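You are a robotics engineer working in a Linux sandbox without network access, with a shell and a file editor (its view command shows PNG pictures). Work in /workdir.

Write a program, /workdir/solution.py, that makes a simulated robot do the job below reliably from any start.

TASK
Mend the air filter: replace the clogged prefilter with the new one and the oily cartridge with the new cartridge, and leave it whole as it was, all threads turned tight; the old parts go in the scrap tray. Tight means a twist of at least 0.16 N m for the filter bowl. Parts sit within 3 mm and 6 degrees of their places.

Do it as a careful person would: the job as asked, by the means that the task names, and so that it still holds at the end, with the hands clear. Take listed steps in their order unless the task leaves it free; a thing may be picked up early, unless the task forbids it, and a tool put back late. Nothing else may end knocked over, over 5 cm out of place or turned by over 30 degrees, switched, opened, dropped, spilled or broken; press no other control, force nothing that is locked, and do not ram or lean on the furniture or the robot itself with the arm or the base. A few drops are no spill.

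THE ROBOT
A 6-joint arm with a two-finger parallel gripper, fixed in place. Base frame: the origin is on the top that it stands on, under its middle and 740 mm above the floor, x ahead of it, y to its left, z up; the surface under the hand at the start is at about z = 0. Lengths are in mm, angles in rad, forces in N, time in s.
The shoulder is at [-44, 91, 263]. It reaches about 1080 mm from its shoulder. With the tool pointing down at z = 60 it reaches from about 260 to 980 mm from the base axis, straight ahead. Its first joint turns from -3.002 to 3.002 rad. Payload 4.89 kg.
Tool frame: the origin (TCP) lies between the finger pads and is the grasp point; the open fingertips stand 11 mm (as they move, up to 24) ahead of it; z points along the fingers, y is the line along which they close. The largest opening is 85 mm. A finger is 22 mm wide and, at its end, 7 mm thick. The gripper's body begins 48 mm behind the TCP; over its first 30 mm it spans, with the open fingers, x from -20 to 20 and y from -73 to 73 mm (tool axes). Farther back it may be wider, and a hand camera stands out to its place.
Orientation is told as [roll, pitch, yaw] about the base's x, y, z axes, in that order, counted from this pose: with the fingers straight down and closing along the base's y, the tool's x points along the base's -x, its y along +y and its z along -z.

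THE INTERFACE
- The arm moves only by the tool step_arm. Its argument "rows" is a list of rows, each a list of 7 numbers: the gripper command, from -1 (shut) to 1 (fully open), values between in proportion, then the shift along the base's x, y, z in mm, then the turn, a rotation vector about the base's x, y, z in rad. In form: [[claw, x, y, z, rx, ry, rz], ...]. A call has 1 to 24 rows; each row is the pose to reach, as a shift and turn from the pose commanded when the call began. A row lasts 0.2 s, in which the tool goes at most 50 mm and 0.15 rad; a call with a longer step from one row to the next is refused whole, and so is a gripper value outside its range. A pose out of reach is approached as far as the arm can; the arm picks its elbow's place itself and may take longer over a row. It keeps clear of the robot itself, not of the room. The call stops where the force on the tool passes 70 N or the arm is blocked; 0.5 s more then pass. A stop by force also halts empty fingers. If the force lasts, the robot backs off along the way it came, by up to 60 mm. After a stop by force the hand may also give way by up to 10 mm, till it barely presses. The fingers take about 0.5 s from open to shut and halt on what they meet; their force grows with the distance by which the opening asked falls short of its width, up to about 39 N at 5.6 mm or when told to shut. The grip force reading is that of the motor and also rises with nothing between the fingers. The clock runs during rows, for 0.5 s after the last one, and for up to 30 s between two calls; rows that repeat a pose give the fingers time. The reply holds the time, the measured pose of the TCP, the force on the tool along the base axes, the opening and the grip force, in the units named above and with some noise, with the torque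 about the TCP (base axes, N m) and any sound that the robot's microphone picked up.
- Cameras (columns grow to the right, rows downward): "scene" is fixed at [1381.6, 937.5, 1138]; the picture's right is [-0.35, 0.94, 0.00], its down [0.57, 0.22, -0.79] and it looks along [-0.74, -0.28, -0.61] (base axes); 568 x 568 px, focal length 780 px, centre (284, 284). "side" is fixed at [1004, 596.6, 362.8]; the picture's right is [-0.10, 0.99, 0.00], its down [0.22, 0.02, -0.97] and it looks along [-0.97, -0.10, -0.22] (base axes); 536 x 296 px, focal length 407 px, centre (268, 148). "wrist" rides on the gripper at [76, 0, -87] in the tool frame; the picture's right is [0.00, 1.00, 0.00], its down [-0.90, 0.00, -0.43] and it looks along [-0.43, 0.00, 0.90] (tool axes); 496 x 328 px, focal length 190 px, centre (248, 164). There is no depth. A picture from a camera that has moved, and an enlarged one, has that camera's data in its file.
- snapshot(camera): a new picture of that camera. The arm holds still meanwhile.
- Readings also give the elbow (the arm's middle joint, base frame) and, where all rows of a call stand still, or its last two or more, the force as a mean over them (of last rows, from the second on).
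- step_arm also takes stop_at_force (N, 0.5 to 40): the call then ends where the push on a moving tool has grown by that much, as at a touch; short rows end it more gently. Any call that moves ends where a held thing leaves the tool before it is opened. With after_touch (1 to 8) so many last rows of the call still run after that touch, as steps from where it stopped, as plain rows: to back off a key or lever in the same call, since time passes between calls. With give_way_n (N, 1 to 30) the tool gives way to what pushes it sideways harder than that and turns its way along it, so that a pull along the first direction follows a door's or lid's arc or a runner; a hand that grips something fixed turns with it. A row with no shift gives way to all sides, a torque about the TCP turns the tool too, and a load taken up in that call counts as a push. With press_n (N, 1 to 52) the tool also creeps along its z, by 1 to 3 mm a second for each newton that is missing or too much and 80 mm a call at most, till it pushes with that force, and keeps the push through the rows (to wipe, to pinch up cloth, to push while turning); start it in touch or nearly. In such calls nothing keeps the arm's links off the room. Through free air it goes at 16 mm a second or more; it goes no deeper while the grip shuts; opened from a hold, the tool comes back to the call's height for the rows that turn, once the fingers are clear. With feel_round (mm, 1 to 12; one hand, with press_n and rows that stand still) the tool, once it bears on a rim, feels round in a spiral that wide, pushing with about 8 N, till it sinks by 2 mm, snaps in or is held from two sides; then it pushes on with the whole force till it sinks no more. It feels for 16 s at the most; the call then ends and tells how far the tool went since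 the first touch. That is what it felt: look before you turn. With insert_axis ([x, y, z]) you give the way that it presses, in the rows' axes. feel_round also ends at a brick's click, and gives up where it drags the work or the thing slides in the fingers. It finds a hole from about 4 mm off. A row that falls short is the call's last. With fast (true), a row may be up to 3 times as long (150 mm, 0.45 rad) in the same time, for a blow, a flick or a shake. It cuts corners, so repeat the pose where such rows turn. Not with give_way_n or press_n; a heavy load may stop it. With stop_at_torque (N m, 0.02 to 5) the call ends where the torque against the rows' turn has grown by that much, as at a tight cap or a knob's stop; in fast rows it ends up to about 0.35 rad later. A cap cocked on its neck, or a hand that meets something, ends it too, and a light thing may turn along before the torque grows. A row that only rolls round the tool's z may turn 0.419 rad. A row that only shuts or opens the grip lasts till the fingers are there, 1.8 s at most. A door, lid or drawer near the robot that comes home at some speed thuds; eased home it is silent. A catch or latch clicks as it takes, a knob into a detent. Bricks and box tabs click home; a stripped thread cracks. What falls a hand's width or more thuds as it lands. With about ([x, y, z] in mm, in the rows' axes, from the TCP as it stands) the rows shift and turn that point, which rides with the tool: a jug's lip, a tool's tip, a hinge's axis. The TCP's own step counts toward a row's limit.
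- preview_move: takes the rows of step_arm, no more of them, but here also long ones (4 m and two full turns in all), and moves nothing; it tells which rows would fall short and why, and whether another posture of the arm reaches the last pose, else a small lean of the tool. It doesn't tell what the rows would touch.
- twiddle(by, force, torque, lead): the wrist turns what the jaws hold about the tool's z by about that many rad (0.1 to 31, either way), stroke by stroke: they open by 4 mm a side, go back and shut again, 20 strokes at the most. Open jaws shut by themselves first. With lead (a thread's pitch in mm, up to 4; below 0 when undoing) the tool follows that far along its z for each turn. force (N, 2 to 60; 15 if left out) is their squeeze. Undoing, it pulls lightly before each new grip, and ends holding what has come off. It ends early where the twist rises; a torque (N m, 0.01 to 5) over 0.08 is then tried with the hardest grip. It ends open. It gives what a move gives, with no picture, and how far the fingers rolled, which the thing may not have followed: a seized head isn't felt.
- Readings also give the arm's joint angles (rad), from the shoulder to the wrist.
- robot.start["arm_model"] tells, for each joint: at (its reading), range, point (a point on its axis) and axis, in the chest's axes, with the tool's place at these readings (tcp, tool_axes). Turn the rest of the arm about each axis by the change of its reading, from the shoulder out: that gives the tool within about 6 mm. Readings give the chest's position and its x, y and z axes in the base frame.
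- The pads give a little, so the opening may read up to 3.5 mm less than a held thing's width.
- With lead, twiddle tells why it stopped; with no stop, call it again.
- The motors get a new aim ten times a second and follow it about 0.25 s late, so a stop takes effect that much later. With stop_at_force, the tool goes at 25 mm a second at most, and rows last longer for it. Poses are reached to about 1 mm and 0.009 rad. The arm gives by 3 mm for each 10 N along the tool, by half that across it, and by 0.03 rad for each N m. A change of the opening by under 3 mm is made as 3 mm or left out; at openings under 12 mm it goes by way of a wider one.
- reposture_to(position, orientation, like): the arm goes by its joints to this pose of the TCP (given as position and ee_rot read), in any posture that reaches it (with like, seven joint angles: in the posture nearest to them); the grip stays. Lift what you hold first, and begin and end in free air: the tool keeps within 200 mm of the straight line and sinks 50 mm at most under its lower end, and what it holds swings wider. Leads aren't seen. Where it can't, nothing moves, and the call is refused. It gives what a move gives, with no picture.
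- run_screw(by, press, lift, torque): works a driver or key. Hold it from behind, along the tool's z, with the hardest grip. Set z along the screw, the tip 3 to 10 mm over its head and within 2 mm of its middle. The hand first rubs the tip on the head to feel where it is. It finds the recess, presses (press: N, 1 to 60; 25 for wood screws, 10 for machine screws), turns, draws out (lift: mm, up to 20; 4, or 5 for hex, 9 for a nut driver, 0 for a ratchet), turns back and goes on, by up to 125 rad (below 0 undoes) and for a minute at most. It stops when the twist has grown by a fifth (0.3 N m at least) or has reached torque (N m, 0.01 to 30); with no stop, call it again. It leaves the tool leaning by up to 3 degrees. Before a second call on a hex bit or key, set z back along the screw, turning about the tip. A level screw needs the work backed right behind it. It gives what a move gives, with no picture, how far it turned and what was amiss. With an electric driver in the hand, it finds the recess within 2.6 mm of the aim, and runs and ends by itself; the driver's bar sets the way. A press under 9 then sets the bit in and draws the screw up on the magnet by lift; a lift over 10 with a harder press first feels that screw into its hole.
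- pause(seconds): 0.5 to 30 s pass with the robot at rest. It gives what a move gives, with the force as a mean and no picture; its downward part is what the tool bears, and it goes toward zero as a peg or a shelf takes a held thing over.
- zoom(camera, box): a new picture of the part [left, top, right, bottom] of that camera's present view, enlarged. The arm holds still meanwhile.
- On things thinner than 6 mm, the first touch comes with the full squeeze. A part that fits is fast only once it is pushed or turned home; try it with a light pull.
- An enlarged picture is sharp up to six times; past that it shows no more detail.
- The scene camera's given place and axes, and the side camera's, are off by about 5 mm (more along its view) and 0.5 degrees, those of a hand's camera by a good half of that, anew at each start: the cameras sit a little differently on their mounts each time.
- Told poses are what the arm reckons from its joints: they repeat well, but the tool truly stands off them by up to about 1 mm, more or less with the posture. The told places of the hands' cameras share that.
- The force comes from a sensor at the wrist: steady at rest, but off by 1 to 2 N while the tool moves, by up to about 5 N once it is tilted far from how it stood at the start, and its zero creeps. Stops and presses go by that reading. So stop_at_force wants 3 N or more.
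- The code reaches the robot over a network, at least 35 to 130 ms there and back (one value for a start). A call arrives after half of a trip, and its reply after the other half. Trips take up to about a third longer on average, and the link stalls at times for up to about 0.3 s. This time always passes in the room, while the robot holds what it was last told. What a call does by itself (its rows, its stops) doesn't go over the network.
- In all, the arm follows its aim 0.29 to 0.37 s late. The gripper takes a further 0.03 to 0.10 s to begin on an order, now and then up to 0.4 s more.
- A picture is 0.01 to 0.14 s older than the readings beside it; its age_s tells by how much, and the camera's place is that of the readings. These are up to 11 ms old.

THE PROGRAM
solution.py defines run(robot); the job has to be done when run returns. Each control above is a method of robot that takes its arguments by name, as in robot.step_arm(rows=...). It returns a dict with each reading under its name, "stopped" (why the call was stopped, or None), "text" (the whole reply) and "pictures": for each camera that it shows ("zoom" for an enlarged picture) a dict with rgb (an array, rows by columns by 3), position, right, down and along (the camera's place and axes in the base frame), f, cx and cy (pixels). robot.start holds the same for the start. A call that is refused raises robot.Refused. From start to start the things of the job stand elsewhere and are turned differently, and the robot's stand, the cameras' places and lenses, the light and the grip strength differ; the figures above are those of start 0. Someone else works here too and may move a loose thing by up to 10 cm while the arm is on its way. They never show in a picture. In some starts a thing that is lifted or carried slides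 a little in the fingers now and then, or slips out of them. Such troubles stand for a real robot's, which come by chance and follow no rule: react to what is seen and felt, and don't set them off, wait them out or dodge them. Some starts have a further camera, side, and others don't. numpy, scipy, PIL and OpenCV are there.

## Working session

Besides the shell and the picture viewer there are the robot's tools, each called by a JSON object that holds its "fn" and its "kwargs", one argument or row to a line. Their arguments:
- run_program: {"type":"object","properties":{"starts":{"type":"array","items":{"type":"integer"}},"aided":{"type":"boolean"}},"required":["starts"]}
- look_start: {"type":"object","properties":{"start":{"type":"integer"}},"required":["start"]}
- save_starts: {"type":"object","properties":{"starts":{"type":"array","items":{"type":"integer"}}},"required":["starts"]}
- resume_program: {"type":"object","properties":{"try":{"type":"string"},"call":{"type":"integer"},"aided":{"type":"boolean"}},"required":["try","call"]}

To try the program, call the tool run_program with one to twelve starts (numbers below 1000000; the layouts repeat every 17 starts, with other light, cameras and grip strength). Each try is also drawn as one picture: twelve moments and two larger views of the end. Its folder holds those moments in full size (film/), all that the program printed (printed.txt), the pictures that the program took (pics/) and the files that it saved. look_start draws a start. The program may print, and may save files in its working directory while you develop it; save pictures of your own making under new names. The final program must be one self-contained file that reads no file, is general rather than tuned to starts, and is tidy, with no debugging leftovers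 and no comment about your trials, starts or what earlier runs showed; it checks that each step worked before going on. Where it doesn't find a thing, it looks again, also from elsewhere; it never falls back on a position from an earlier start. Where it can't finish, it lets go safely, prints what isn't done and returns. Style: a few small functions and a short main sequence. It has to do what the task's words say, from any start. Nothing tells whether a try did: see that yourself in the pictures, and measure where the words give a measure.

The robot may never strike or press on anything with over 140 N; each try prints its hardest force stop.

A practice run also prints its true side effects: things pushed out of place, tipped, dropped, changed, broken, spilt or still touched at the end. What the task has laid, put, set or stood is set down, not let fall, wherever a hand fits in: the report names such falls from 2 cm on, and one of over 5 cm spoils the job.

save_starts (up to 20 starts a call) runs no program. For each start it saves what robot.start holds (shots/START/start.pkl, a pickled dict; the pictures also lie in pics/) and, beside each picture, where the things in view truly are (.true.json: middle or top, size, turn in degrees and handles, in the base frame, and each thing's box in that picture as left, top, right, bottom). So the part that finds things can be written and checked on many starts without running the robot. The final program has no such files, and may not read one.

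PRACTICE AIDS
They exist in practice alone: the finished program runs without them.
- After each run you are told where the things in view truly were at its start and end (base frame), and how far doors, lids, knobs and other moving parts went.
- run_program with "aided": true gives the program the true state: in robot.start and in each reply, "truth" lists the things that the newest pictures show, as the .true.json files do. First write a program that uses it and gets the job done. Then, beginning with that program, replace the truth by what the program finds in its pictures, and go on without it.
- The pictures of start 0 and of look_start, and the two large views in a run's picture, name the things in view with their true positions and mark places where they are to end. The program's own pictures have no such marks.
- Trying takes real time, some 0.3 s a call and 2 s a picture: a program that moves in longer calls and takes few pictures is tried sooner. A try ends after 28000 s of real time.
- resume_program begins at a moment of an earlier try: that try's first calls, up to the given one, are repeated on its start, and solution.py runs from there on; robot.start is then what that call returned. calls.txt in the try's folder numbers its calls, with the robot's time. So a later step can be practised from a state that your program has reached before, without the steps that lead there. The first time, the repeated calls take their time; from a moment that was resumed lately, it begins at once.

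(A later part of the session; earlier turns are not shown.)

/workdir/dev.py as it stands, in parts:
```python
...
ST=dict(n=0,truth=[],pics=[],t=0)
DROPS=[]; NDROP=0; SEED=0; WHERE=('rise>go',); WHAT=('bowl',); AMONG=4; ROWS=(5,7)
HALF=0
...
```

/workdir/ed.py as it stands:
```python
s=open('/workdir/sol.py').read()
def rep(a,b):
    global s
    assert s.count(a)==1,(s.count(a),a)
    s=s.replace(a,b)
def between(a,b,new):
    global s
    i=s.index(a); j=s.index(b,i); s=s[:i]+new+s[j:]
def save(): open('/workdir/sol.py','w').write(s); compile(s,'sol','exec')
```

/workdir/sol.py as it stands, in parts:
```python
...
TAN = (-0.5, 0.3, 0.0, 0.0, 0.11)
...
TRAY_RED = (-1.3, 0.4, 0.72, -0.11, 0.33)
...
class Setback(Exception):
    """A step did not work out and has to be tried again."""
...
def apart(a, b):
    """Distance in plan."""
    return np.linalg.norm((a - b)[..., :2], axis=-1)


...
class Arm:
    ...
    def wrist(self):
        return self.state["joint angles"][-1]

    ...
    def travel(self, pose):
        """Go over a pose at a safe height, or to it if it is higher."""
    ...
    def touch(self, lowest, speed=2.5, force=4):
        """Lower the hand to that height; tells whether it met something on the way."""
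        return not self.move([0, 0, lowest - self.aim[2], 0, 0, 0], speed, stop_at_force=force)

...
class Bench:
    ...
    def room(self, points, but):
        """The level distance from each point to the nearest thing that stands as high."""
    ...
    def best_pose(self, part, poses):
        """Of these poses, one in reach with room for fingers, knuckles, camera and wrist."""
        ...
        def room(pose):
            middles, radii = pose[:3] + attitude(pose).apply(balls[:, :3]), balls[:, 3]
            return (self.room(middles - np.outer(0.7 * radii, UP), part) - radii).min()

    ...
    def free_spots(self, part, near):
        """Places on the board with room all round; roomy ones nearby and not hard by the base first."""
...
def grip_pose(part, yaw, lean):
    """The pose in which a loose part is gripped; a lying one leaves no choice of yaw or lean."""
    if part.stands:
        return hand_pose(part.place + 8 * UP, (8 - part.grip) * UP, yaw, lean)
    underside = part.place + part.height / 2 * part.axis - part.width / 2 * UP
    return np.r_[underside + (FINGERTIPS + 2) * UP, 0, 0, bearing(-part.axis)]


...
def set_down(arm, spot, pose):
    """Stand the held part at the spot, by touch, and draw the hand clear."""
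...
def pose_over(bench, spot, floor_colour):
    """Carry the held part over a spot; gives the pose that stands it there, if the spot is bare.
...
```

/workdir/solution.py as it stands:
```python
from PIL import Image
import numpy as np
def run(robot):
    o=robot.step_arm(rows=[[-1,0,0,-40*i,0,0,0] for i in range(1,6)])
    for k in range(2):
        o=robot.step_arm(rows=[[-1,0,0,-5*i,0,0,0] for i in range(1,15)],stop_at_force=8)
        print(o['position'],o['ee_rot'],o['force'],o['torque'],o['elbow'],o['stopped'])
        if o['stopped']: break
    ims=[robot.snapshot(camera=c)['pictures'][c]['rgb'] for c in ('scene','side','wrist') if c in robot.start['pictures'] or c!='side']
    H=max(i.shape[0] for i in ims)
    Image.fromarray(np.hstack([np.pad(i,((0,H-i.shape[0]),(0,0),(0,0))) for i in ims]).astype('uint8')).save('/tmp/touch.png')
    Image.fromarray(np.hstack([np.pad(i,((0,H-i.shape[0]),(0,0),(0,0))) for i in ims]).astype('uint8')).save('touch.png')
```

View /workdir/runs/039_start75/touch.png

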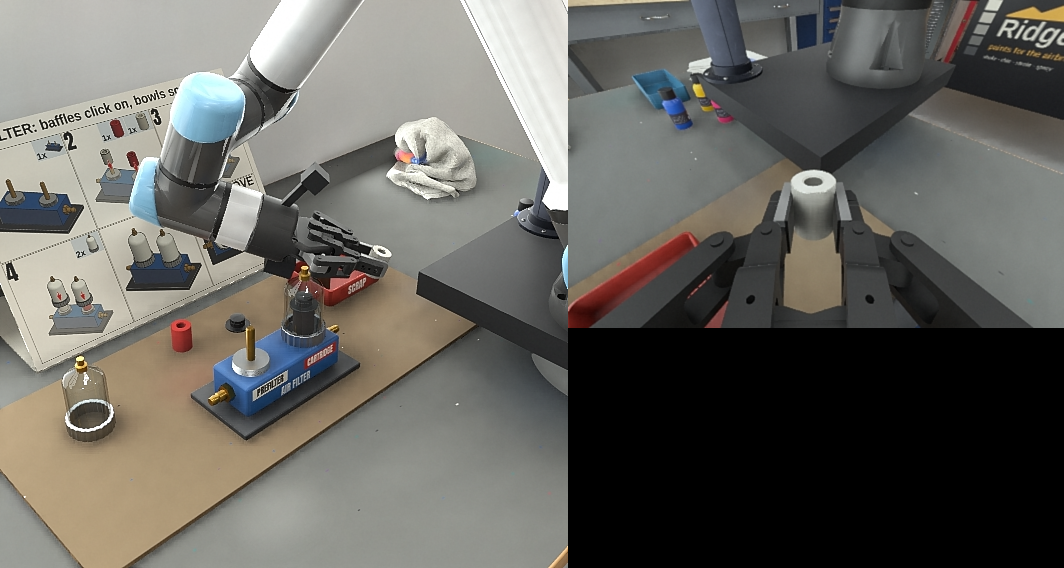

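```bash
cd /workdir && python - <<'EOF'
import ed
ed.rep('''    def best_pose(self, part, poses):
        """Of these poses, one in reach with room for fingers, knuckles, camera and wrist."""''','''    def best_pose(self, part, poses, least_room):
        """Of these poses, one in reach with room for fingers, knuckles, camera and wrist."""''')
ed.rep('''            (-50, 20, 65), (-95, 20, 65))]''','''            (0, half + 40, 56), (0, half + 40, 84), (-50, 20, 65), (-95, 20, 65))]''')
ed.rep('''if room(pose) > (-8 if part is self.arm.held else -20)]''','''if room(pose) > least_room]''')
ed.rep('''[grip_pose(part, *choice) for choice in choices])''','''[grip_pose(part, *choice) for choice in choices], least_room=-20)''')
ed.between('''def set_down(arm, spot, pose):''','''    if not arm.touch(pose[2] - 14):''','''def set_down(bench, spot, pose):
    """Stand the held part at the spot, by touch, and draw the hand clear."""
    arm, part = bench.arm, bench.arm.held
    arm.travel(pose)
    if arm.touch(pose[2] + 22, speed=5, force=8):
        bench.free &= apart(bench.cells, spot) > 30
        raise Setback(f"something is in the way of the {part.name}")
''')
ed.rep('''def pose_over(bench, spot, floor_colour):''','''def pose_over(bench, spot, floor_colour, least_room):''')
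ed.rep('''yaw, lean) for yaw in yaws])''','''yaw, lean) for yaw in yaws], least_room)''')
ed.rep('''    for spot in bench.free_spots(bench.arm.held, near):
        pose = pose_over(bench, spot, TAN)
        if pose is not None:
            set_down(bench.arm, spot, pose)
            return
''','''    for least_room in (5, -8):
        for spot in bench.free_spots(bench.arm.held, near):
            pose = pose_over(bench, spot, TAN, least_room)
            if pose is not None:
                set_down(bench, spot, pose)
                return
''')
ed.rep('''            pose = pose_over(bench, spot, TRAY_RED)
            if pose is not None:
                set_down(bench.arm, spot, pose)''','''            pose = pose_over(bench, spot, TRAY_RED, least_room=-8)
            if pose is not None:
                set_down(bench, spot, pose)''')
ed.save()
EOF
sed -n '/^def set_down/,/^def park/p' sol.py; awk 'length>120' sol.py; grep -l " L .*confirm.*prefilter" runs/02[05]*/out.txt runs/03*/out.txt
sed "s/NDROP=0/NDROP=1/; s/HALF=0/HALF=1/; s/ROWS=(5,7)/ROWS=(4,7)/; s/^PLAN=.*/PLAN=[('new prefilter',1)]*3+[('bowl',2)]/" dev.py > solution.py
```

```text
def set_down(bench, spot, pose):
    """Stand the held part at the spot, by touch, and draw the hand clear."""
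    arm, part = bench.arm, bench.arm.held
    arm.travel(pose)
    if arm.touch(pose[2] + 22, speed=5, force=8):
        bench.free &= apart(bench.cells, spot) > 30
        raise Setback(f"something is in the way of the {part.name}")
    if not arm.touch(pose[2] - 14):
        raise Setback(f"there is no floor under the {part.name}")
    arm.open(part.width + 16)
    part.place, part.axis = spot, UP
    arm.rise()


def pose_over(bench, spot, floor_colour, least_room):
    """Carry the held part over a spot; gives the pose that stands it there, if the spot is bare.

    A hand that has to lean far leans away from the base, so that the arm's wrist stays high.
    """
    arm, part = bench.arm, bench.arm.held
    lean = min(arm.lean, MOST_LEAN)
    yaws = [yaw for yaw in YAWS if lean < 0.3 or abs(wrap(yaw - bearing(spot))) < 0.9]
    pose = bench.best_pose(part, [hand_pose(spot, arm.grasp, yaw, lean) for yaw in yaws], least_room)
    if pose is None:
        return None
    if lean > 0.3:
        return pose
    arm.travel(pose)
    bare = bench.snapshot().shows(floor_colour, grid(spot, part.radius, CELL)).mean() > 0.9
    return pose if bare else None


def park(bench, near):
runs/038_start75/out.txt
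```

```bash
cd /workdir && cat solution.py | head -120 && wc -l sol.py solution.py
```

```text
import sys,os,shutil,traceback,importlib.util,pickle,builtins
import numpy as np, cv2
spec=importlib.util.spec_from_file_location('sol','/workdir/sol.py'); sol=importlib.util.module_from_spec(spec); sys.modules['sol']=sol; spec.loader.exec_module(sol)
np.set_printoptions(precision=2,suppress=True,linewidth=200)
F=open('out.txt','w')
def log(*a): builtins.print(*a,file=F,flush=True)
def stack(n=2): 
    fs=[f.name for f in traceback.extract_stack() if f.filename.endswith('sol.py') and f.name not in('step','move','<genexpr>','attempt','run')]
    return '>'.join(fs)
ST=dict(n=0,truth=[],pics=[],t=0)
DROPS=[]; NDROP=1; SEED=0; WHERE=('rise>go',); WHAT=('bowl',); AMONG=4; ROWS=(4,7)
HALF=1
PLAN=[('new prefilter',1)]*3+[('bowl',2)]
class Done(Exception): pass
class Proxy:
    def __init__(s,r): s.r=r; s.start=r.start; s.Refused=r.Refused
    def __getattr__(s,name):
        def call(**k):
            if name=='step_arm' and DROPS and k['rows'][0][0]==-1 and len(k['rows'])>5 and len(k)==1 and stack().endswith(WHERE) and ST['held']() and ST['held']().name in WHAT and ST['held']():
                ST['carry']=ST.get('carry',0)+1
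                if ST['carry'] in DROPS:
                    rows=[list(r) for r in k['rows']]; i=min(int(RNG.integers(*ROWS)),len(rows)-4)
                    for r in rows[i:i+2]: r[0]=(ST['held']().width+14)/42.5-1
                    k['rows']=rows+[rows[-1]]*3; sol.print('FORCED DROP',ST['held']().name,stack().split('>')[-3:])
            o=getattr(s.r,name)(**k); ST['n']+=1
            if 'truth' in o and name!='step_arm': ST['truth']=o['truth']
            if name=='step_arm':
                ST['t']=o['time_s']
                log(ST['n'],'M',stack(),len(k['rows']),{a:b for a,b in k.items() if a!='rows'} or '','t',o['time_s'],o['position'],o['ee_rot'],'F',o['force'],'T',o['torque'][2],'w',o['grip_width'],'j',o['joint angles'][-1],('STOP '+o['stopped'][:70]) if o['stopped'] else '',o.get('heard',''),'SHORT' if any(x.startswith('out of reach') for x in o) else '')
            elif name=='preview_move':
                if 'every row is in reach' not in o: log(ST['n'],'V',stack(),o['text'][:90])
            else:
                p=list(o['pictures'].values())[0]; ST['pics'].append(dict(n=ST['n'],tag=stack(),pic=p,truth=o.get('truth')))
                if name=='snapshot': log(ST['n'],'P',stack())
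            return o
        return call
def wrapfit():
    old=sol.Bench.sight
    def sight(self,shape,foot,reach,*a,**k):
        f,sc,v=r=old(self,shape,foot,reach,*a,**k)
        ST['pics'][-1].update(shape=shape,guess=foot,foot=f,score=sc,mount=self.mount,board=self.board_rgb,args=(a,k))
        near=[t for t in ST['truth'] if 'centre' in t]
        t=min(near,key=lambda t:np.linalg.norm((np.array(t['centre'])-f)[:2])) if near else None
        log(ST['n'],'S',stack(),'foot',f,'moved',(f-foot)[:2],'score %.2f'%sc,t and (t['name'],(f-np.array(t['centre']))[:2],t['tilt']))
        return r
    sol.Bench.sight=sight
    ff=sol.fit_fallen
    def fit_fallen(part,view,*a):
        f,sc,ax=r=ff(part,view,*a); ST['pics'][-1].update(shape=part.fallen.shape,foot=f,score=sc,mount=np.zeros(6),board=view.board_rgb,args=((ax,),{}),eye=view.eye,axes=view.axes)
        c=f+ax*part.height/2; near=[t for t in ST['truth'] if 'centre' in t]
        t=min(near,key=lambda t:np.linalg.norm((np.array(t['centre'])-c)[:2])) if near else None
        log(ST['n'],'L',stack(),'foot',f,'axis',ax,'score %.2f'%sc,t and (t['name'],(c-np.array(t['centre'])),t['tilt']))
        return r
    sol.fit_fallen=fit_fallen
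    for name in ('fit_mount','rectangle','spot_head'):
        def mk(name,o):
            def w(*a):
                r=o(*a); log('  ',name,' '.join(str(np.round(x,3 if name=='fit_mount' else 1).tolist()) for x in r) if r is not None else None); return r
            return w
        setattr(sol,name,mk(name,getattr(sol,name)))
    def pr(*a):
        builtins.print(ST['n'],*a); log(ST['n'],'SAY',*a)
    sol.print=pr
def run(robot):
    global RNG
    wrapfit(); RNG=np.random.default_rng(int(robot.start['pictures']['scene']['f']*1000)%99991+SEED)
    global WHAT
    if NDROP: WHAT,k=PLAN[RNG.integers(len(PLAN))]; WHAT=(WHAT,); DROPS.append(k)
    init=sol.Arm.__init__
    def ini(self,r): init(self,r); ST['held']=lambda: self.held
    sol.Arm.__init__=ini
    if HALF:
        lr=sol.look_round
        def look_round(b):
            if b.stations[0].new.on_post and b.stations[0].bowl.on_post: raise Done()
            lr(b)
        sol.look_round=look_round
    try: sol.run(Proxy(robot))
    except Done: builtins.print('HALF DONE')
    finally:
        builtins.print('calls',ST['n'],'t',ST['t'])
        pickle.dump(ST['pics'],open('log.pkl','wb'))
 1084 sol.py
   82 solution.py
 1166 total
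```

```bash
cd /workdir && sed -n 1,420p sol.py
```

```text
"""Mend the air filter.

At each of its two posts the bowl, the baffle and the old element are taken off, the old
element goes in the scrap tray, and the post is rebuilt with the new element.
Lengths are in mm, angles in rad, forces in N, twists in N m.
"""
import math
from contextlib import suppress
from dataclasses import dataclass
from itertools import islice

import cv2
import numpy as np
from scipy.optimize import least_squares
from scipy.spatial.transform import Rotation

UP = np.array([0.0, 0.0, 1.0])
FLAT = np.array([1.0, 1.0, 0.0])

BOARD_Z, TRAY_FLOOR_Z, TRAY_RIM_Z, BLOCK_Z = 6, 10, 34, 56
CLEAR_Z = 165           # what is carried at this height passes over the bowls
SURVEY_Z = 340
FINGERTIPS = 24         # how far they stand ahead of the grasp point
WRIST_LIMIT = 2.85
MOST_LEAN = 1.25        # of the hand, close above the board
POST_SPACING = 84
THREAD_PITCH = 2
TIGHT = 0.26
SEEN = 0.33             # least outline score of a thing that is really there
PLAIN = 0.45            # and the score that leaves no doubt
CELL = 2                # size of a map cell
TRIES = 6
YAWS = np.linspace(0, 2 * math.pi, 32, endpoint=False)

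# Shapes are stacks of cylinders: (radius, bottom, top).
BOSS = [(21, 56, 65)]
POST = [(4.9, 65, 106.4), (3.75, 108, 108)]
DRAIN = [(6.4, 80.6, 86.8), (3.9, 87.9, 95)]
RING = [(26.4, 14.2, 14.2), (22.6, 14.2, 14.2)]
CUP = [(26.6, 0, 14.2), (23, 14.2, 60)]
BAFFLE = [(17.1, 0, 2), (10.35, 2, 13)]
ELEMENT = [(13, 0, 34), (6.3, 34, 34)]

# Colours are log ratios to the board's: (darkest, lightest, red/green, green/blue, tolerance).
BOARD_RGB = np.array([145.0, 128.0, 101.0])
ANY_TAN = (-0.5, 0.3, 0.0, 0.0, 0.15)       # before the board's own colour has been measured
TAN = (-0.5, 0.3, 0.0, 0.0, 0.11)
GREY = (-0.3, 0.25, -0.15, -0.2, 0.11)
BLUE = (-0.9, 0.2, -0.43, -0.53, 0.2)
TRAY_RED = (-1.3, 0.4, 0.72, -0.11, 0.33)
RED = (-0.9, 0.1, 0.84, -0.12, 0.22)
WHITE = (0.25, 1.0, -0.12, -0.14, 0.11)
BROWN = (-0.9, -0.1, 0.3, 0.19, 0.15)
BLACK = (-1.4, -0.5, -0.03, -0.16, 0.13)
SLATE = (-1.2, -0.35, -0.13, -0.2, 0.11)
BRASS = (-1.6, 0.8, 0.1, 0.58, 0.44)


class Setback(Exception):
    """A step did not work out and has to be tried again."""


class OutOfReach(Setback):
    """The arm fell short of a pose."""


@dataclass
class Fallen:
    """How a part looks when it lies on its side."""
    shape: list
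    rests: list                 # ways to lie: slope of its axis and height of its patch
    seen: float                 # least outline score


@dataclass(eq=False)
class Part:
    name: str
    shape: list
    colour: tuple
    patch: tuple                # radius and height of the patch that shows the colour
    radius: float
    height: float
    seat: float                 # height of its foot when it is home on the post
    grip: float                 # height of the grasp point over its foot
    width: float                # between the fingers
    perch: float = 0.0          # how far over its seat it stays when it falls onto the post
    fallen: Fallen = None
    place: np.ndarray = None    # of its foot; None while that is not known
    axis: np.ndarray = None     # from its foot to its top
    on_post: bool = False
    perched: bool = False

    @property
    def stands(self):
        return self.axis[2] > 0.9

    @property
    def level(self):
        """The height of its foot on the post."""
        return self.seat + self.perch * self.perched


@dataclass(eq=False)
class Station:
    post: np.ndarray
    yaw: float                  # keeps the hand's camera on the side away from the other post
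    bowl: Part
    baffle: Part
    old: Part
    new: Part

    def shape(self):
        """What shows of the post with the parts that are on it."""
        if self.bowl.on_post:
            return raised(self.bowl.shape, self.bowl.level)
        fitted = [part for part in (self.old, self.new, self.baffle) if part.on_post]
        stack = BOSS if self.baffle.on_post else BOSS + POST
        return stack + [piece for part in fitted for piece in raised(part.shape, part.level)]


def make_station(post, other_post, old, new):
    def element(name, colour):
        return Part(name, ELEMENT, colour, (13, 20), 13, 34, seat=65, grip=33, width=26,
                    fallen=Fallen(ELEMENT, [(0, 12.5)], 0.42))

    bowl = Part("bowl", DRAIN + RING, BRASS, (6, 88), 27, 95, seat=56, grip=58, width=46.5, perch=5,
                fallen=Fallen(DRAIN + CUP, [(-0.07, 22), (-0.19, 17)], 0.27))
    baffle = Part("baffle", BAFFLE, SLATE, (15, 6), 17, 15, seat=99, grip=28, width=20.7, perch=3)
    station = Station(post, bearing(other_post - post), bowl, baffle, element(*old), element(*new))
    station.bowl.on_post = station.baffle.on_post = station.old.on_post = True
    return station


# ---------------------------------------------------------------- geometry

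def wrap(angle):
    return (angle + math.pi) % (2 * math.pi) - math.pi


def bearing(vector):
    return math.atan2(vector[1], vector[0])


def heading(angle):
    return np.array([math.cos(angle), math.sin(angle), 0.0])


def apart(a, b):
    """Distance in plan."""
    return np.linalg.norm((a - b)[..., :2], axis=-1)


def grid(centre, half, step):
    """A level square of points round the centre."""
    line = np.arange(-half, half + step / 2, step)
    x, y = np.meshgrid(line, line)
    return centre + np.stack([x, y, 0 * x], axis=-1)


def ring_mean(image, inner, outer):
    """The mean of the image over a ring round each cell; radii in cells."""
    distance = apart(grid(0 * UP, math.ceil(outer), 1), 0 * UP)
    ring = ((distance >= inner) & (distance <= outer)).astype(np.float32)
    return cv2.filter2D(image.astype(np.float32), -1, ring / ring.sum(), borderType=cv2.BORDER_CONSTANT)


def patch_at(mask, weight):
    """The connected patch of the mask that gathers the most weight."""
    count, labels = cv2.connectedComponents(mask.astype(np.uint8))
    sums = np.bincount(labels.ravel(), (weight * mask).ravel(), count)
    return mask & (labels == sums.argmax())


def rectangle(points):
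    """Centre, long axis and sides of the smallest rectangle round the points."""
    centre, sides, degrees = cv2.minAreaRect(points[:, :2].astype(np.float32))
    angle = math.radians(degrees + 90 * (sides[0] < sides[1]))
    return np.array([*centre, 0.0]), heading(angle), sorted(sides, reverse=True)


def attitude(pose):
    return Rotation.from_euler("xyz", pose[3:])


def turn_between(start, end):
    """The rotation vector from one pose to another; it may be longer than half a turn."""
    *axis, cosine = (attitude(end) * attitude(start).inv()).as_quat()
    sine = np.linalg.norm(axis)
    return np.array(axis) * 2 * math.atan2(sine, cosine) / max(sine, 1e-9)


def hand_pose(point, offset, yaw, lean=0.0):
    """The pose that puts an offset, given in the hand's frame, at the point."""
    pose = np.r_[point, 0, lean, yaw]
    pose[:3] -= attitude(pose).apply(offset)
    return pose


def at_height(pose, z):
    return np.r_[pose[:2], z, pose[3:]]


def raised(shape, by):
    return [(radius, bottom + by, top + by) for radius, bottom, top in shape]


# ---------------------------------------------------------------- pictures

class View:
    """A picture with its camera; mount corrects the camera's told place and axes."""

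    def __init__(self, picture, mount, board_rgb):
        self.rgb = picture["rgb"].astype(np.float32)
        self.focal = picture["f"]
        self.middle = np.array([picture["cx"], picture["cy"]]) - 0.5
        self.told_eye = np.array(picture["position"], float)
        self.told_axes = np.array([picture[key] for key in ("right", "down", "along")], float)
        self.board_rgb = board_rgb
        self.slopes = {}
        self.set_mount(mount)

    def set_mount(self, mount):
        self.eye = self.told_eye + mount[:3] @ self.told_axes
        self.axes = Rotation.from_rotvec(mount[3:]).as_matrix() @ self.told_axes

    def project(self, points):
        local = (points - self.eye) @ self.axes.T
        return self.middle + self.focal * local[..., :2] / np.maximum(local[..., 2:], 1.0)

    def point_at(self, pixel, z):
        ray = (pixel - self.middle) / self.focal @ self.axes[:2] + self.axes[2]
        return self.eye + ray * (z - self.eye[2]) / ray[2]

    def sample(self, image, points):
        at = self.project(points).astype(np.float32)
        return cv2.remap(image, at[..., 0], at[..., 1], cv2.INTER_LINEAR)

    def shows(self, colour, points, leeway=0.0):
        """Which points of a 2-D array have this colour; leeway allows for shade and shine."""
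        darkest, lightest, red, yellow, tolerance = colour
        tone = np.log((self.sample(self.rgb, points) + 8) / (self.board_rgb + 8))
        light = tone.mean(axis=-1)
        off = np.hypot(tone[..., 0] - tone[..., 1] - red, tone[..., 1] - tone[..., 2] - yellow)
        return (darkest - leeway < light) & (light < lightest + leeway) & (off < tolerance * (1 + leeway))

    def edges(self, points, normals, blur):
        """How clearly (0 to 1) an edge with the given normal runs through each point."""
        if blur not in self.slopes:
            soft = cv2.GaussianBlur(self.rgb, (0, 0), blur)
            self.slopes[blur] = [cv2.Sobel(soft, -1, i, 1 - i) * blur * 0.31 for i in (1, 0)]
        gx, gy = (self.sample(slope, points) for slope in self.slopes[blur])
        across = np.linalg.norm(gx * normals[:, :1] + gy * normals[:, 1:], axis=-1)
        along = np.linalg.norm(gx * normals[:, 1:] - gy * normals[:, :1], axis=-1)
        step = np.maximum(across - 0.7 * along, 0)
        return step / (step + 30)


def contours(shape, eye):
    """Points and tangents of the rims and flanks of an upright shape at the origin."""
    points, tangents = [], []
    distance = math.hypot(*eye[:2])
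    for radius, bottom, top in shape:
        round_it = np.linspace(0, 2 * math.pi, int(24 + 2.5 * radius), endpoint=False)
        for z in {bottom, top}:
            points += [radius * heading(a) + z * UP for a in round_it]
            tangents += [heading(a + math.pi / 2) for a in round_it]
        if distance > radius and top > bottom:
            count = int((top - bottom) * distance / math.hypot(distance, eye[2] - top) / 1.5) + 1
            for side in (-1, 1):
                flank = radius * heading(bearing(eye) + side * math.acos(radius / distance))
                points += [flank + z * UP for z in np.linspace(bottom, top, count + 2)[1:-1]]
                tangents += [UP] * count
    return np.array(points), np.array(tangents)


def hidden(shape, points, eye):
    """Which points the shape itself hides from the eye."""
    rays = eye - points
    nearest = -(points * rays * FLAT).sum(axis=1) / (rays * rays * FLAT).sum(axis=1)
    covered = np.zeros(len(points), bool)
    for radius, bottom, top in shape:
        if top > bottom:
            ends = (np.array([[bottom + 0.05], [top - 0.05]]) - points[:, 2]) / rays[:, 2]
            enter, leave = np.sort(np.clip(ends, 0, 1), axis=0)
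            closest = points + np.clip(nearest, enter, leave)[:, None] * rays
            covered |= (leave > enter) & (apart(closest, 0 * UP) < radius - 0.05)
    return covered


def outline(shape, view, foot, axis):
    """The visible outline of a shape: points in space and their normals in the picture."""
    side = np.cross(axis, UP) if abs(axis[2]) < 0.9 else np.cross([0, 1, 0], axis)
    side = side / np.linalg.norm(side)
    frame = np.array([side, np.cross(axis, side), axis])
    eye = frame @ (view.eye - foot)
    points, tangents = contours(shape, eye)
    visible = ~hidden(shape, points, eye)
    points, tangents = points[visible] @ frame + foot, tangents[visible] @ frame
    runs = view.project(points + 0.1 * tangents) - view.project(points)
    runs /= np.linalg.norm(runs, axis=1, keepdims=True) + 1e-9
    return points, runs[:, ::-1] * [1, -1]


def fit(shape, view, foot, reach, axis=UP):
    """Slide the shape at its height until its outline lies on edges; give its foot and score."""
    scale = view.focal / np.linalg.norm(view.eye - foot - axis * shape[0][2])
    for half, step in ((reach, 0.7), (1.2, 0.2), (0.25, 0.05)):
        shifts = grid(0 * UP, half, step).reshape(-1, 1, 3)
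        points, normals = outline(shape, view, foot, axis)
        blur = round(max(1.2, 0.7 * step * scale), 1)
        scores = view.edges(points + shifts, normals, blur).mean(axis=1)
        foot = foot + shifts[scores.argmax(), 0]
    return foot, scores.max()


def fit_fallen(part, view, patch, axis, reach, spread):
    """Fit a lying part, turned by up to spread about its patch; give its foot, score and axis."""
    for turns in (np.arange(-spread, spread + 0.01, 0.2), np.linspace(-0.12, 0.12, 7)):
        fits = [(*fit(part.fallen.shape, view, patch - part.patch[1] * turned, reach, turned), turned)
                for turned in Rotation.from_rotvec(np.outer(turns, UP)).apply(axis)]
        foot, score, axis = max(fits, key=lambda found: found[1])
        patch, reach = foot + part.patch[1] * axis, 3
    return foot, score, axis


def redness(view, post):
    """How red the element on a post looks through its bowl."""
    turns = bearing(view.eye - post) + np.linspace(-0.8, 0.8, 9)
    flank = np.array([[post + 13 * heading(turn) + z * UP for turn in turns] for z in range(67, 84)])
    rgb = view.sample(view.rgb, flank) + 8
    return np.percentile(rgb[..., 0] / rgb[..., 1], 85)


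def spot_head(view):
    """The middle of a blue block with board all round it, or None."""
    step = 5
    points = grid(0 * UP, 1000, step)
    blue = ring_mean(view.shows(BLUE, points + 40 * UP), 0, 70 / step)
    tan = ring_mean(view.shows(ANY_TAN, points + BOARD_Z * UP), 90 / step, 140 / step)
    score = blue * tan
    return points[score > 0.8 * score.max()].mean(axis=0) if score.max() > 0.06 else None


def fit_mount(views, posts):
    """Find the camera's mount and the posts' places that agree best with the bowls' drains."""
    def unpack(values):
        return values[:6], np.c_[values[6:].reshape(2, 2), np.zeros(2)]

    def misfit(values):
        mount, places = unpack(values)
        for view in views:
            view.set_mount(mount)
        errors = [(view.point_at(pixel, height) - places[i])[:2] for view, i, pixel in sightings]
        return np.concatenate(errors + [0.05 * mount[:3], 30 * mount[3:]])

    height = BLOCK_Z + 88
    values = np.r_[np.zeros(6), posts[:, :2].ravel()]
    scales = [1] * 3 + [0.01] * 3 + [1] * 4
    for reach in (11, 3):
        sightings = [(view, i, view.project(fit(DRAIN, view, post + BLOCK_Z * UP, reach)[0] + 88 * UP))
                     for view in views for i, post in enumerate(unpack(values)[1])]
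        values = least_squares(misfit, values, loss="soft_l1", f_scale=0.3, x_scale=scales).x
        error = np.abs(misfit(values)[:-6]).mean()
    return (*unpack(values), error)


# ---------------------------------------------------------------- the arm

class Arm:
    """Moves the hand. A pose is x, y, z, roll, lean, yaw; aim is the one last commanded.

    In the hand's frame z runs back from the fingers, they close along y, and the camera is at -x.
    """

    def __init__(self, robot):
        self.robot, self.state = robot, robot.start
        self.aim = np.r_[self.state["position"], self.state["ee_rot"]]
        self.claw = 1.0
        self.held = None
        self.grasp = None       # the held part's foot in the hand's frame
        self.lean = 0.0         # the lean at which the held part is upright
        self.heard = ""
        self.pivot = np.add(self.state["chest position"], self.state["arm_model"]["point"][0])
        off_line = bearing(self.position - self.pivot) - self.state["joint angles"][0]
        self.sidestep = apart(self.position, self.pivot) * math.sin(off_line)

    @property
    def position(self):
        return np.array(self.state["position"], float)

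    @property
    def pose(self):
        return np.r_[self.position, self.aim[3:] + wrap(self.state["ee_rot"] - self.aim[3:])]

    @property
    def wrist(self):
        return self.state["joint angles"][-1]

    @property
    def lift(self):
        """The upward force on the hand."""
        return self.state["force"][2]

    def to_hand(self, point):
        return attitude(self.pose).inv().apply(point - self.position)

    def rows(self, poses):
        return [np.r_[self.claw, pose[:3] - self.aim[:3], turn_between(self.aim, pose)].tolist() for pose in poses]

    def step(self, poses, **options):
        """One call through these poses; tells whether it ran to its end."""
        self.state = self.robot.step_arm(rows=self.rows(poses), **options)
        stopped = self.state["stopped"]
        short = any(key.startswith("out of reach") for key in self.state)
        self.heard += self.state.get("heard") or ""
        self.aim = self.pose if short or (stopped and "stop_at_force" not in options) else poses[-1].copy()
        if stopped or "press_n" in options:
            self.aim[2] = self.position[2]
        if self.held and self.state["grip_width"] < self.held.width - 6:
            part, self.held = self.held, None
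```

```bash
cd /workdir && sed -n 420,760p sol.py
```

```text
            part, self.held = self.held, None
            part.place, part.on_post, part.perched = None, False, False
            raise Setback(f"the {part.name} slipped out of the fingers")
        if short:
            raise OutOfReach("the arm cannot reach that far")
        return not stopped

    def move(self, way, speed=40, settle=1, **options):
        """Change the pose by so much, at most speed a row; tells whether the hand got there."""
        way = np.array(way, float)
        count = math.ceil(max(np.linalg.norm(way[:3]) / speed, np.linalg.norm(way[3:]) / 0.14, 1))
        poses = self.aim + np.outer(np.r_[1:count + 1, [count] * settle] / count, way)
        return all(self.step(poses[first:first + 20], **options) for first in range(0, len(poses), 20))

    def swing_to(self, pose):
        """About how far the first joint turns on the way to that pose."""
        start, end = (bearing(point - self.pivot) - math.asin(np.clip(self.sidestep / apart(point, self.pivot), -1, 1))
                      for point in (self.aim[:3], pose[:3]))
        return wrap(end - start)

    def wrist_for(self, pose):
        """About what the last joint's angle would be in that pose."""
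        return wrap(self.wrist + self.swing_to(pose) - pose[5] + self.aim[5])

    def way_to(self, pose):
        """The change of pose that leads there, turning the way that the wrist allows."""
        wrist = np.clip(self.wrist_for(pose), -WRIST_LIMIT - 0.1, WRIST_LIMIT + 0.1)
        return np.r_[(pose - self.aim)[:5], self.wrist + self.swing_to(pose) - wrist]

    def can_reach(self, pose):
        """Whether the hand can travel over that pose and go down to it."""
        way = self.way_to(pose)
        over = np.r_[way[:2], self.clear_height(pose) - self.aim[2], way[3:]]
        ways = [over * share for share in (0.25, 0.5, 0.75, 1)] + [way]
        return "every row is in reach" in self.robot.preview_move(rows=self.rows(self.aim + ways))

    def go(self, pose, speed=40):
        """Move through free air."""
        if not self.move(self.way_to(pose), speed, settle=3):
            raise Setback(f"the arm was stopped ({self.state['stopped']})")
        error = self.pose - self.aim
        self.aim += error * (0.3 if np.linalg.norm(error[:3]) < 1.3 else 1.0)

    def clear_height(self, pose):
        """How high the hand travels to that pose: over everything on the board."""
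        if max(abs(pose[4]), abs(self.aim[4])) > 0.3:
            return SURVEY_Z
        return CLEAR_Z + (self.held.grip if self.held else FINGERTIPS)

    def rise(self, z=0):
        """Go straight up to a safe height, or to z if that is higher, as far as the arm reaches."""
        z = max(z, self.clear_height(self.aim))
        if self.aim[2] < z - 2:
            with suppress(OutOfReach):
                self.go(at_height(self.aim, z), speed=20)

    def travel(self, pose):
        """Go over a pose at a safe height, or to it if it is higher."""
        self.rise()
        over = at_height(pose, max(pose[2], self.clear_height(pose)))
        try:
            self.go(over)
        except OutOfReach:
            self.go(np.r_[over[:3], self.aim[3:]])
            self.go(over)

    def touch(self, lowest, speed=2.5, force=4):
        """Lower the hand to that height; tells whether it met something on the way."""
        return not self.move([0, 0, lowest - self.aim[2], 0, 0, 0], speed, stop_at_force=force)

    def press(self, force, rows, **options):
        self.step([self.aim] * rows, press_n=force, **options)

    def open(self, width):
        self.held, self.claw = None, width / 42.5 - 1
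        self.step([self.aim])

    def close_on(self, part):
        self.claw = -1.0
        self.step([self.aim])
        if abs(self.state["grip_width"] - part.width) > 4:
            self.open(part.width + 16)
            raise Setback(f"the fingers missed the {part.name}")
        self.held, self.grasp, self.lean = part, -part.grip * UP, 0.0

    def screw(self, angle):
        """Turn what is held along its thread; a positive angle undoes it."""
        if not self.move([0, 0, THREAD_PITCH * angle / (2 * math.pi), 0, 0, angle]):
            raise Setback("the bowl is jammed")

    def rewind(self, wrist):
        """Turn the hand on the spot until its last joint has this angle."""
        if not self.move([0, 0, 0, 0, 0, self.wrist - wrist]):
            raise Setback("the hand cannot turn")


# ---------------------------------------------------------------- what is where

class Bench:
    """Looks at the work and keeps what is known about it."""

    def __init__(self, robot):
        self.robot, self.arm = robot, Arm(robot)
        self.mount, self.board_rgb = np.zeros(6), BOARD_RGB
        self.lens = self.view(robot.start["pictures"]["wrist"])
        self.lens_pose = self.arm.pose
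        self.stations = []
        self.centre = self.along = None     # of the filter head
        self.cells = self.free = self.board = self.tray = None

    def view(self, picture):
        return View(picture, self.mount, self.board_rgb)

    def snapshot(self, camera="wrist"):
        return self.view(self.robot.snapshot(camera=camera)["pictures"][camera])

    def close_up(self, point, half):
        """An enlarged picture from the hand that shows half mm round the point."""
        point = self.lens_pose[:3] + attitude(self.lens_pose).apply(self.arm.to_hand(point))
        size = np.array(self.lens.rgb.shape[1::-1])
        depth = (point - self.lens.eye) @ self.lens.axes[2]
        box = size * np.clip(half * self.lens.focal / depth / size[1], 1 / 12, 1 / 2)
        middle = np.clip(self.lens.project(point), box, size - box)
        corners = np.r_[middle - box, middle + box].astype(int).tolist()
        return self.view(self.robot.zoom(camera="wrist", box=corners)["pictures"]["zoom"])

    def sight(self, shape, foot, reach):
        """Look for an upright shape near that place; gives its foot, its score and the picture."""
        radii, bottoms, tops = np.array(shape).T
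        low, high = bottoms.min(), tops.max()
        view = self.close_up(foot + (low + high) / 2 * UP, radii.max() + 0.3 * (high - low) + reach + 6)
        return (*fit(shape, view, foot, reach), view)

    def guesses_at_head(self):
        """Places where the head seems to be, from the fixed cameras first and then from the hand."""
        cameras = [name for name in ("scene", "side", "wrist") if name in self.robot.start["pictures"]]
        start = self.arm.pose
        for swing in (0, 0.4, -0.4, 0.8, -0.8):
            if swing:
                self.look_down_on(Rotation.from_rotvec(swing * UP).apply(start[:3]), start[5] + swing)
            for camera in cameras:
                guess = spot_head(self.snapshot(camera))
                if guess is not None:
                    yield guess

    def look_down_on(self, point, yaw):
        """A picture with the hand's camera high above the point, if the arm gets there."""
        pose = hand_pose(point * FLAT + SURVEY_Z * UP, [-76, 0, 0], yaw)
        self.arm.rise()
        if self.arm.can_reach(pose):
            self.arm.travel(pose)
        return self.snapshot()

    def measure_block(self, guess):
        """Set the head's middle and long axis from its blue block; tells whether it is there."""
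        view = self.look_down_on(guess, self.arm.aim[5])
        points = grid(guess * FLAT + BLOCK_Z * UP, 150, CELL)
        blue = view.shows(BLUE, points)
        blue &= ring_mean(blue, 0, 2) > 0.5
        blue &= patch_at(ring_mean(blue, 0, 26 / CELL) > 0.01, blue / (50 + apart(points, guess)))
        if blue.sum() * CELL ** 2 < 1500:
            return False
        self.centre, self.along, (length, width) = rectangle(points[blue])
        return 100 < length < 185 and 40 < width < 100

    def find_head(self):
        """Find the head, calibrate the hand's camera on it and tell its two posts apart."""
        for guess in self.guesses_at_head():
            if not (self.measure_block(guess) and self.measure_block(self.centre)):
                continue
            yaw = bearing(self.along * np.sign(self.along @ self.centre))
            views = []
            for z, turn in ((260, -1.57), (190, -1.57), (190, 0), (260, 0), (260, 1.57), (190, 1.57)):
                self.arm.travel(hand_pose(self.centre, -z * UP, yaw + turn))
                views.append(self.close_up(self.centre + 115 * UP, 70))
            posts = self.centre + np.outer([-0.5, 0.5], POST_SPACING * self.along)
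            mount, posts, error = fit_mount(views, posts)
            if error < 0.5 and abs(apart(*posts) - POST_SPACING) < 2:
                break
        else:
            raise Setback("the filter head was not found")
        self.mount, self.centre = mount, posts.mean(axis=0)
        around = grid(self.centre + BOARD_Z * UP, 130, 10)
        high = self.look_down_on(self.centre, self.arm.aim[5])
        self.board_rgb = np.median(high.sample(high.rgb, around)[high.shows(ANY_TAN, around)], axis=0)
        first, second = sorted(posts, key=lambda post: -sum(redness(view, post) for view in views))
        self.stations = [make_station(first, second, ("clogged prefilter", BROWN), ("new prefilter", WHITE)),
                         make_station(second, first, ("oily cartridge", BLACK), ("new cartridge", RED))]

    def overviews(self):
        """Pictures of the whole board from ever more places."""
        across = [bearing(self.along) + turn for turn in (1.57, -1.57)]
        for shift in (0, -170, 170):
            for yaw in sorted(across, key=lambda a: abs(wrap(a - self.arm.aim[5]))):
                yield self.look_down_on(self.centre + shift * self.along, yaw)

    def survey(self):
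        """Map the board, the free room on it and the scrap tray."""
        self.cells = grid(self.centre, 500, CELL)
        near_head = apart(self.cells, self.centre) < 130
        bare = np.zeros(near_head.shape, bool)
        tray = np.zeros(near_head.shape, bool)
        for count, view in enumerate(self.overviews()):
            bare |= ring_mean(view.shows(TAN, self.cells + BOARD_Z * UP), 0, 2) > 0.5
            tray = max(tray, patch_at(view.shows(TRAY_RED, self.cells + TRAY_RIM_Z * UP), 1.0), key=np.sum)
            if count and tray.sum() * CELL ** 2 > 7000:
                break
        else:
            raise Setback("the scrap tray was not found")
        self.free = patch_at(bare, near_head)
        self.board, self.tray = rectangle(self.cells[self.free]), rectangle(self.cells[tray])

    @staticmethod
    def outside(box, points):
        """How far the points lie outside a rectangle; below 0 inside it."""
        centre, along, (length, width) = box
        offset = (points - centre) * FLAT
        return np.maximum(np.abs(offset @ along) - length / 2, np.abs(offset @ np.cross(UP, along)) - width / 2)

    def floor_at(self, point):
        if self.outside(self.tray, point) < 0:
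            return TRAY_FLOOR_Z
        return BOARD_Z if self.outside(self.board, point) < 10 else 0

    def parts(self):
        return [part for s in self.stations for part in (s.bowl, s.baffle, s.old, s.new)]

    def room(self, points, but):
        """The level distance from each point to the nearest thing that stands as high."""
        z = points[..., 2]
        gaps = [np.where(z < top + 8, gap, np.inf) for gap, top in (
            (self.outside((self.centre, self.along, (170, 100)), points), 14),
            (self.outside((self.centre, self.along, (206, 56)), points), BLOCK_Z),
            (np.abs(self.outside(self.tray, points)) - 4, TRAY_RIM_Z))]
        pillars = [(s.post, 27, s.bowl.seat + s.bowl.height if s.bowl.on_post else 114) for s in self.stations]
        pillars += [(p.place + share * p.height * p.axis, p.radius, p.place[2] + p.height) for p in self.parts()
                    if p is not but and p.place is not None and not p.on_post for share in (0.2, 0.8)]
        gaps += [np.where(z < top + 8, apart(points, place) - radius, np.inf) for place, radius, top in pillars]
        margin = 20 if but.place is None else max(20, self.outside(self.board, but.place) + but.radius + 5)
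        gaps.append(margin + 0.5 * z - self.outside(self.board, points))    # things stand round the board
        return np.min(gaps, axis=0)

    def best_pose(self, part, poses, least_room):
        """Of these poses, one in reach with room for fingers, knuckles, camera and wrist."""
        half = part.width / 2 + 10
        hand = [(x, side * y, z, 0) for side in (-1, 1) for x, y, z in (
            (-11, half + 10, -FINGERTIPS), (11, half + 10, -FINGERTIPS), (0, half + 20, 15), (0, half + 32, 32),
            (0, half + 40, 56), (0, half + 40, 84), (-50, 20, 65), (-95, 20, 65))]
        balls = np.array(hand + [(0, 0, z, 46 if z < 200 else 64) for z in range(100, 261, 32)])

        def room(pose):
            middles, radii = pose[:3] + attitude(pose).apply(balls[:, :3]), balls[:, 3]
            return (self.room(middles - np.outer(0.7 * radii, UP), part) - radii).min()

        def merit(pose):
            return min(room(pose), 25) - abs(self.arm.wrist_for(pose)) - 60 * abs(pose[4])

        roomy = [pose for pose in poses if room(pose) > least_room]
        return next(filter(self.arm.can_reach, sorted(roomy, key=merit, reverse=True)), None)

    def free_spots(self, part, near):
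        """Places on the board with room all round; roomy ones nearby and not hard by the base first."""
        bare = cv2.distanceTransform(self.free.astype(np.uint8), cv2.DIST_L2, 5) * CELL
        cells = self.cells + BOARD_Z * UP
        room = np.minimum(bare + 10, self.room(cells, part))
        usable = room > part.radius + 18
        merit = np.minimum(room, 100) - 0.06 * apart(cells, near) + 0.5 * np.minimum(apart(cells, self.arm.pivot), 400)
        cells, merit = cells[usable], merit[usable]
        while len(cells):
            spot = cells[merit.argmax()]
            others = apart(cells, spot) > 25
            cells, merit = cells[others], merit[others]
            yield spot

    def candidates(self, view, part, least):
        """Pixels where a patch of the part's colour has bare ground round it, the best first."""
        radius, height = part.patch
        points = self.cells + (BOARD_Z + height) * UP
        coloured = view.shows(part.colour, points)
        ground = ~coloured & np.any([view.shows(colour, points) for colour in (TAN, GREY, TRAY_RED)], axis=0)
        score = (ring_mean(coloured, 0, radius / CELL) * ring_mean(ground, (radius + 8) / CELL, (radius + 20) / CELL)
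                 * np.exp(-np.maximum(self.outside(self.board, points), 0) / 150))
        score[self.outside((self.centre, self.along, (170, 60)), points) < 0] = 0
        score[view.project(points)[..., 1] > view.middle[1] + 0.07 * view.focal] = 0     # the fingers
        if part.colour is RED:
            score[self.outside(self.tray, points) < 8] = 0
        for _ in range(6):
            if score.max() > least:
                point = points.reshape(-1, 3)[score.argmax()]
                score[apart(points, point) < 25] = 0
                yield view.project(point)

    def accept(self, part, view, foot, score, axis):
        """Take a fit for the part's place if it is clear, beside the head and of the right colour."""
        radius, height = part.patch
        head, patch = (self.centre, self.along, (200, 56)), foot + height * axis
        least = SEEN if axis[2] > 0.9 else part.fallen.seen
        clear = score > (least if self.outside(self.board, foot) < 120 else PLAIN)
        beside = self.outside(head, foot) > part.radius - 10 and self.outside(head, patch) > 5
        coloured = view.shows(part.colour, grid(patch, 0.7 * radius, 1), leeway=0.4).mean() > 0.42
        part.place, part.axis = (foot, axis) if clear and beside and coloured else (None, None)
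        return part.place is not None

    def confirm(self, part, reach):
        """Measure a loose part's place anew from where the hand is."""
        if part.stands:
            foot, score, view = self.sight(part.shape, part.place, reach)
            found = foot, score, UP
        else:
            view = self.close_up(part.place + part.height / 2 * part.axis, 0.6 * part.height + reach)
            found = fit_fallen(part, view, part.place + part.patch[1] * part.axis, part.axis, reach, 0.2)
        if not self.accept(part, view, *found):
            raise Setback(f"the {part.name} is not where it was")

    def examine(self, part, overview, pixel):
        """Look closely at a patch of the overview; tells whether it is the part, standing or fallen."""
        def patch_over_floor(height):
            return overview.point_at(pixel, self.floor_at(overview.point_at(pixel, BOARD_Z + height)) + height)

        foot, score, view = self.sight(part.shape, patch_over_floor(part.patch[1]) - part.patch[1] * UP, 8)
        found = foot, score, UP
        if score < PLAIN and part.fallen:
            wider = self.close_up(patch_over_floor(part.fallen.rests[0][1]), part.height + 10)
            for slope, height in part.fallen.rests:
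                axis = math.sqrt(1 - slope ** 2) * heading(0) + slope * UP
                lying = fit_fallen(part, wider, patch_over_floor(height), axis, 7, math.pi)
                if lying[1] > max(found[1], part.fallen.seen):
                    view, found = wider, lying
        return self.accept(part, view, *found)

    def fell_on_post(self, station, part):
        """Look whether a lost part sits on its post, and note it if so."""
        self.arm.travel(hand_pose(station.post, 0 * UP, station.yaw))
        self.arm.open(part.width + 20)
        without = self.sight(station.shape(), station.post, 8)[1]
        part.on_post = part.perched = True
        with_it = self.sight(station.shape(), station.post, 8)[1]
        part.on_post = part.perched = with_it > max(without + 0.04, SEEN)
        return part.on_post

    def locate(self, station, part):
```

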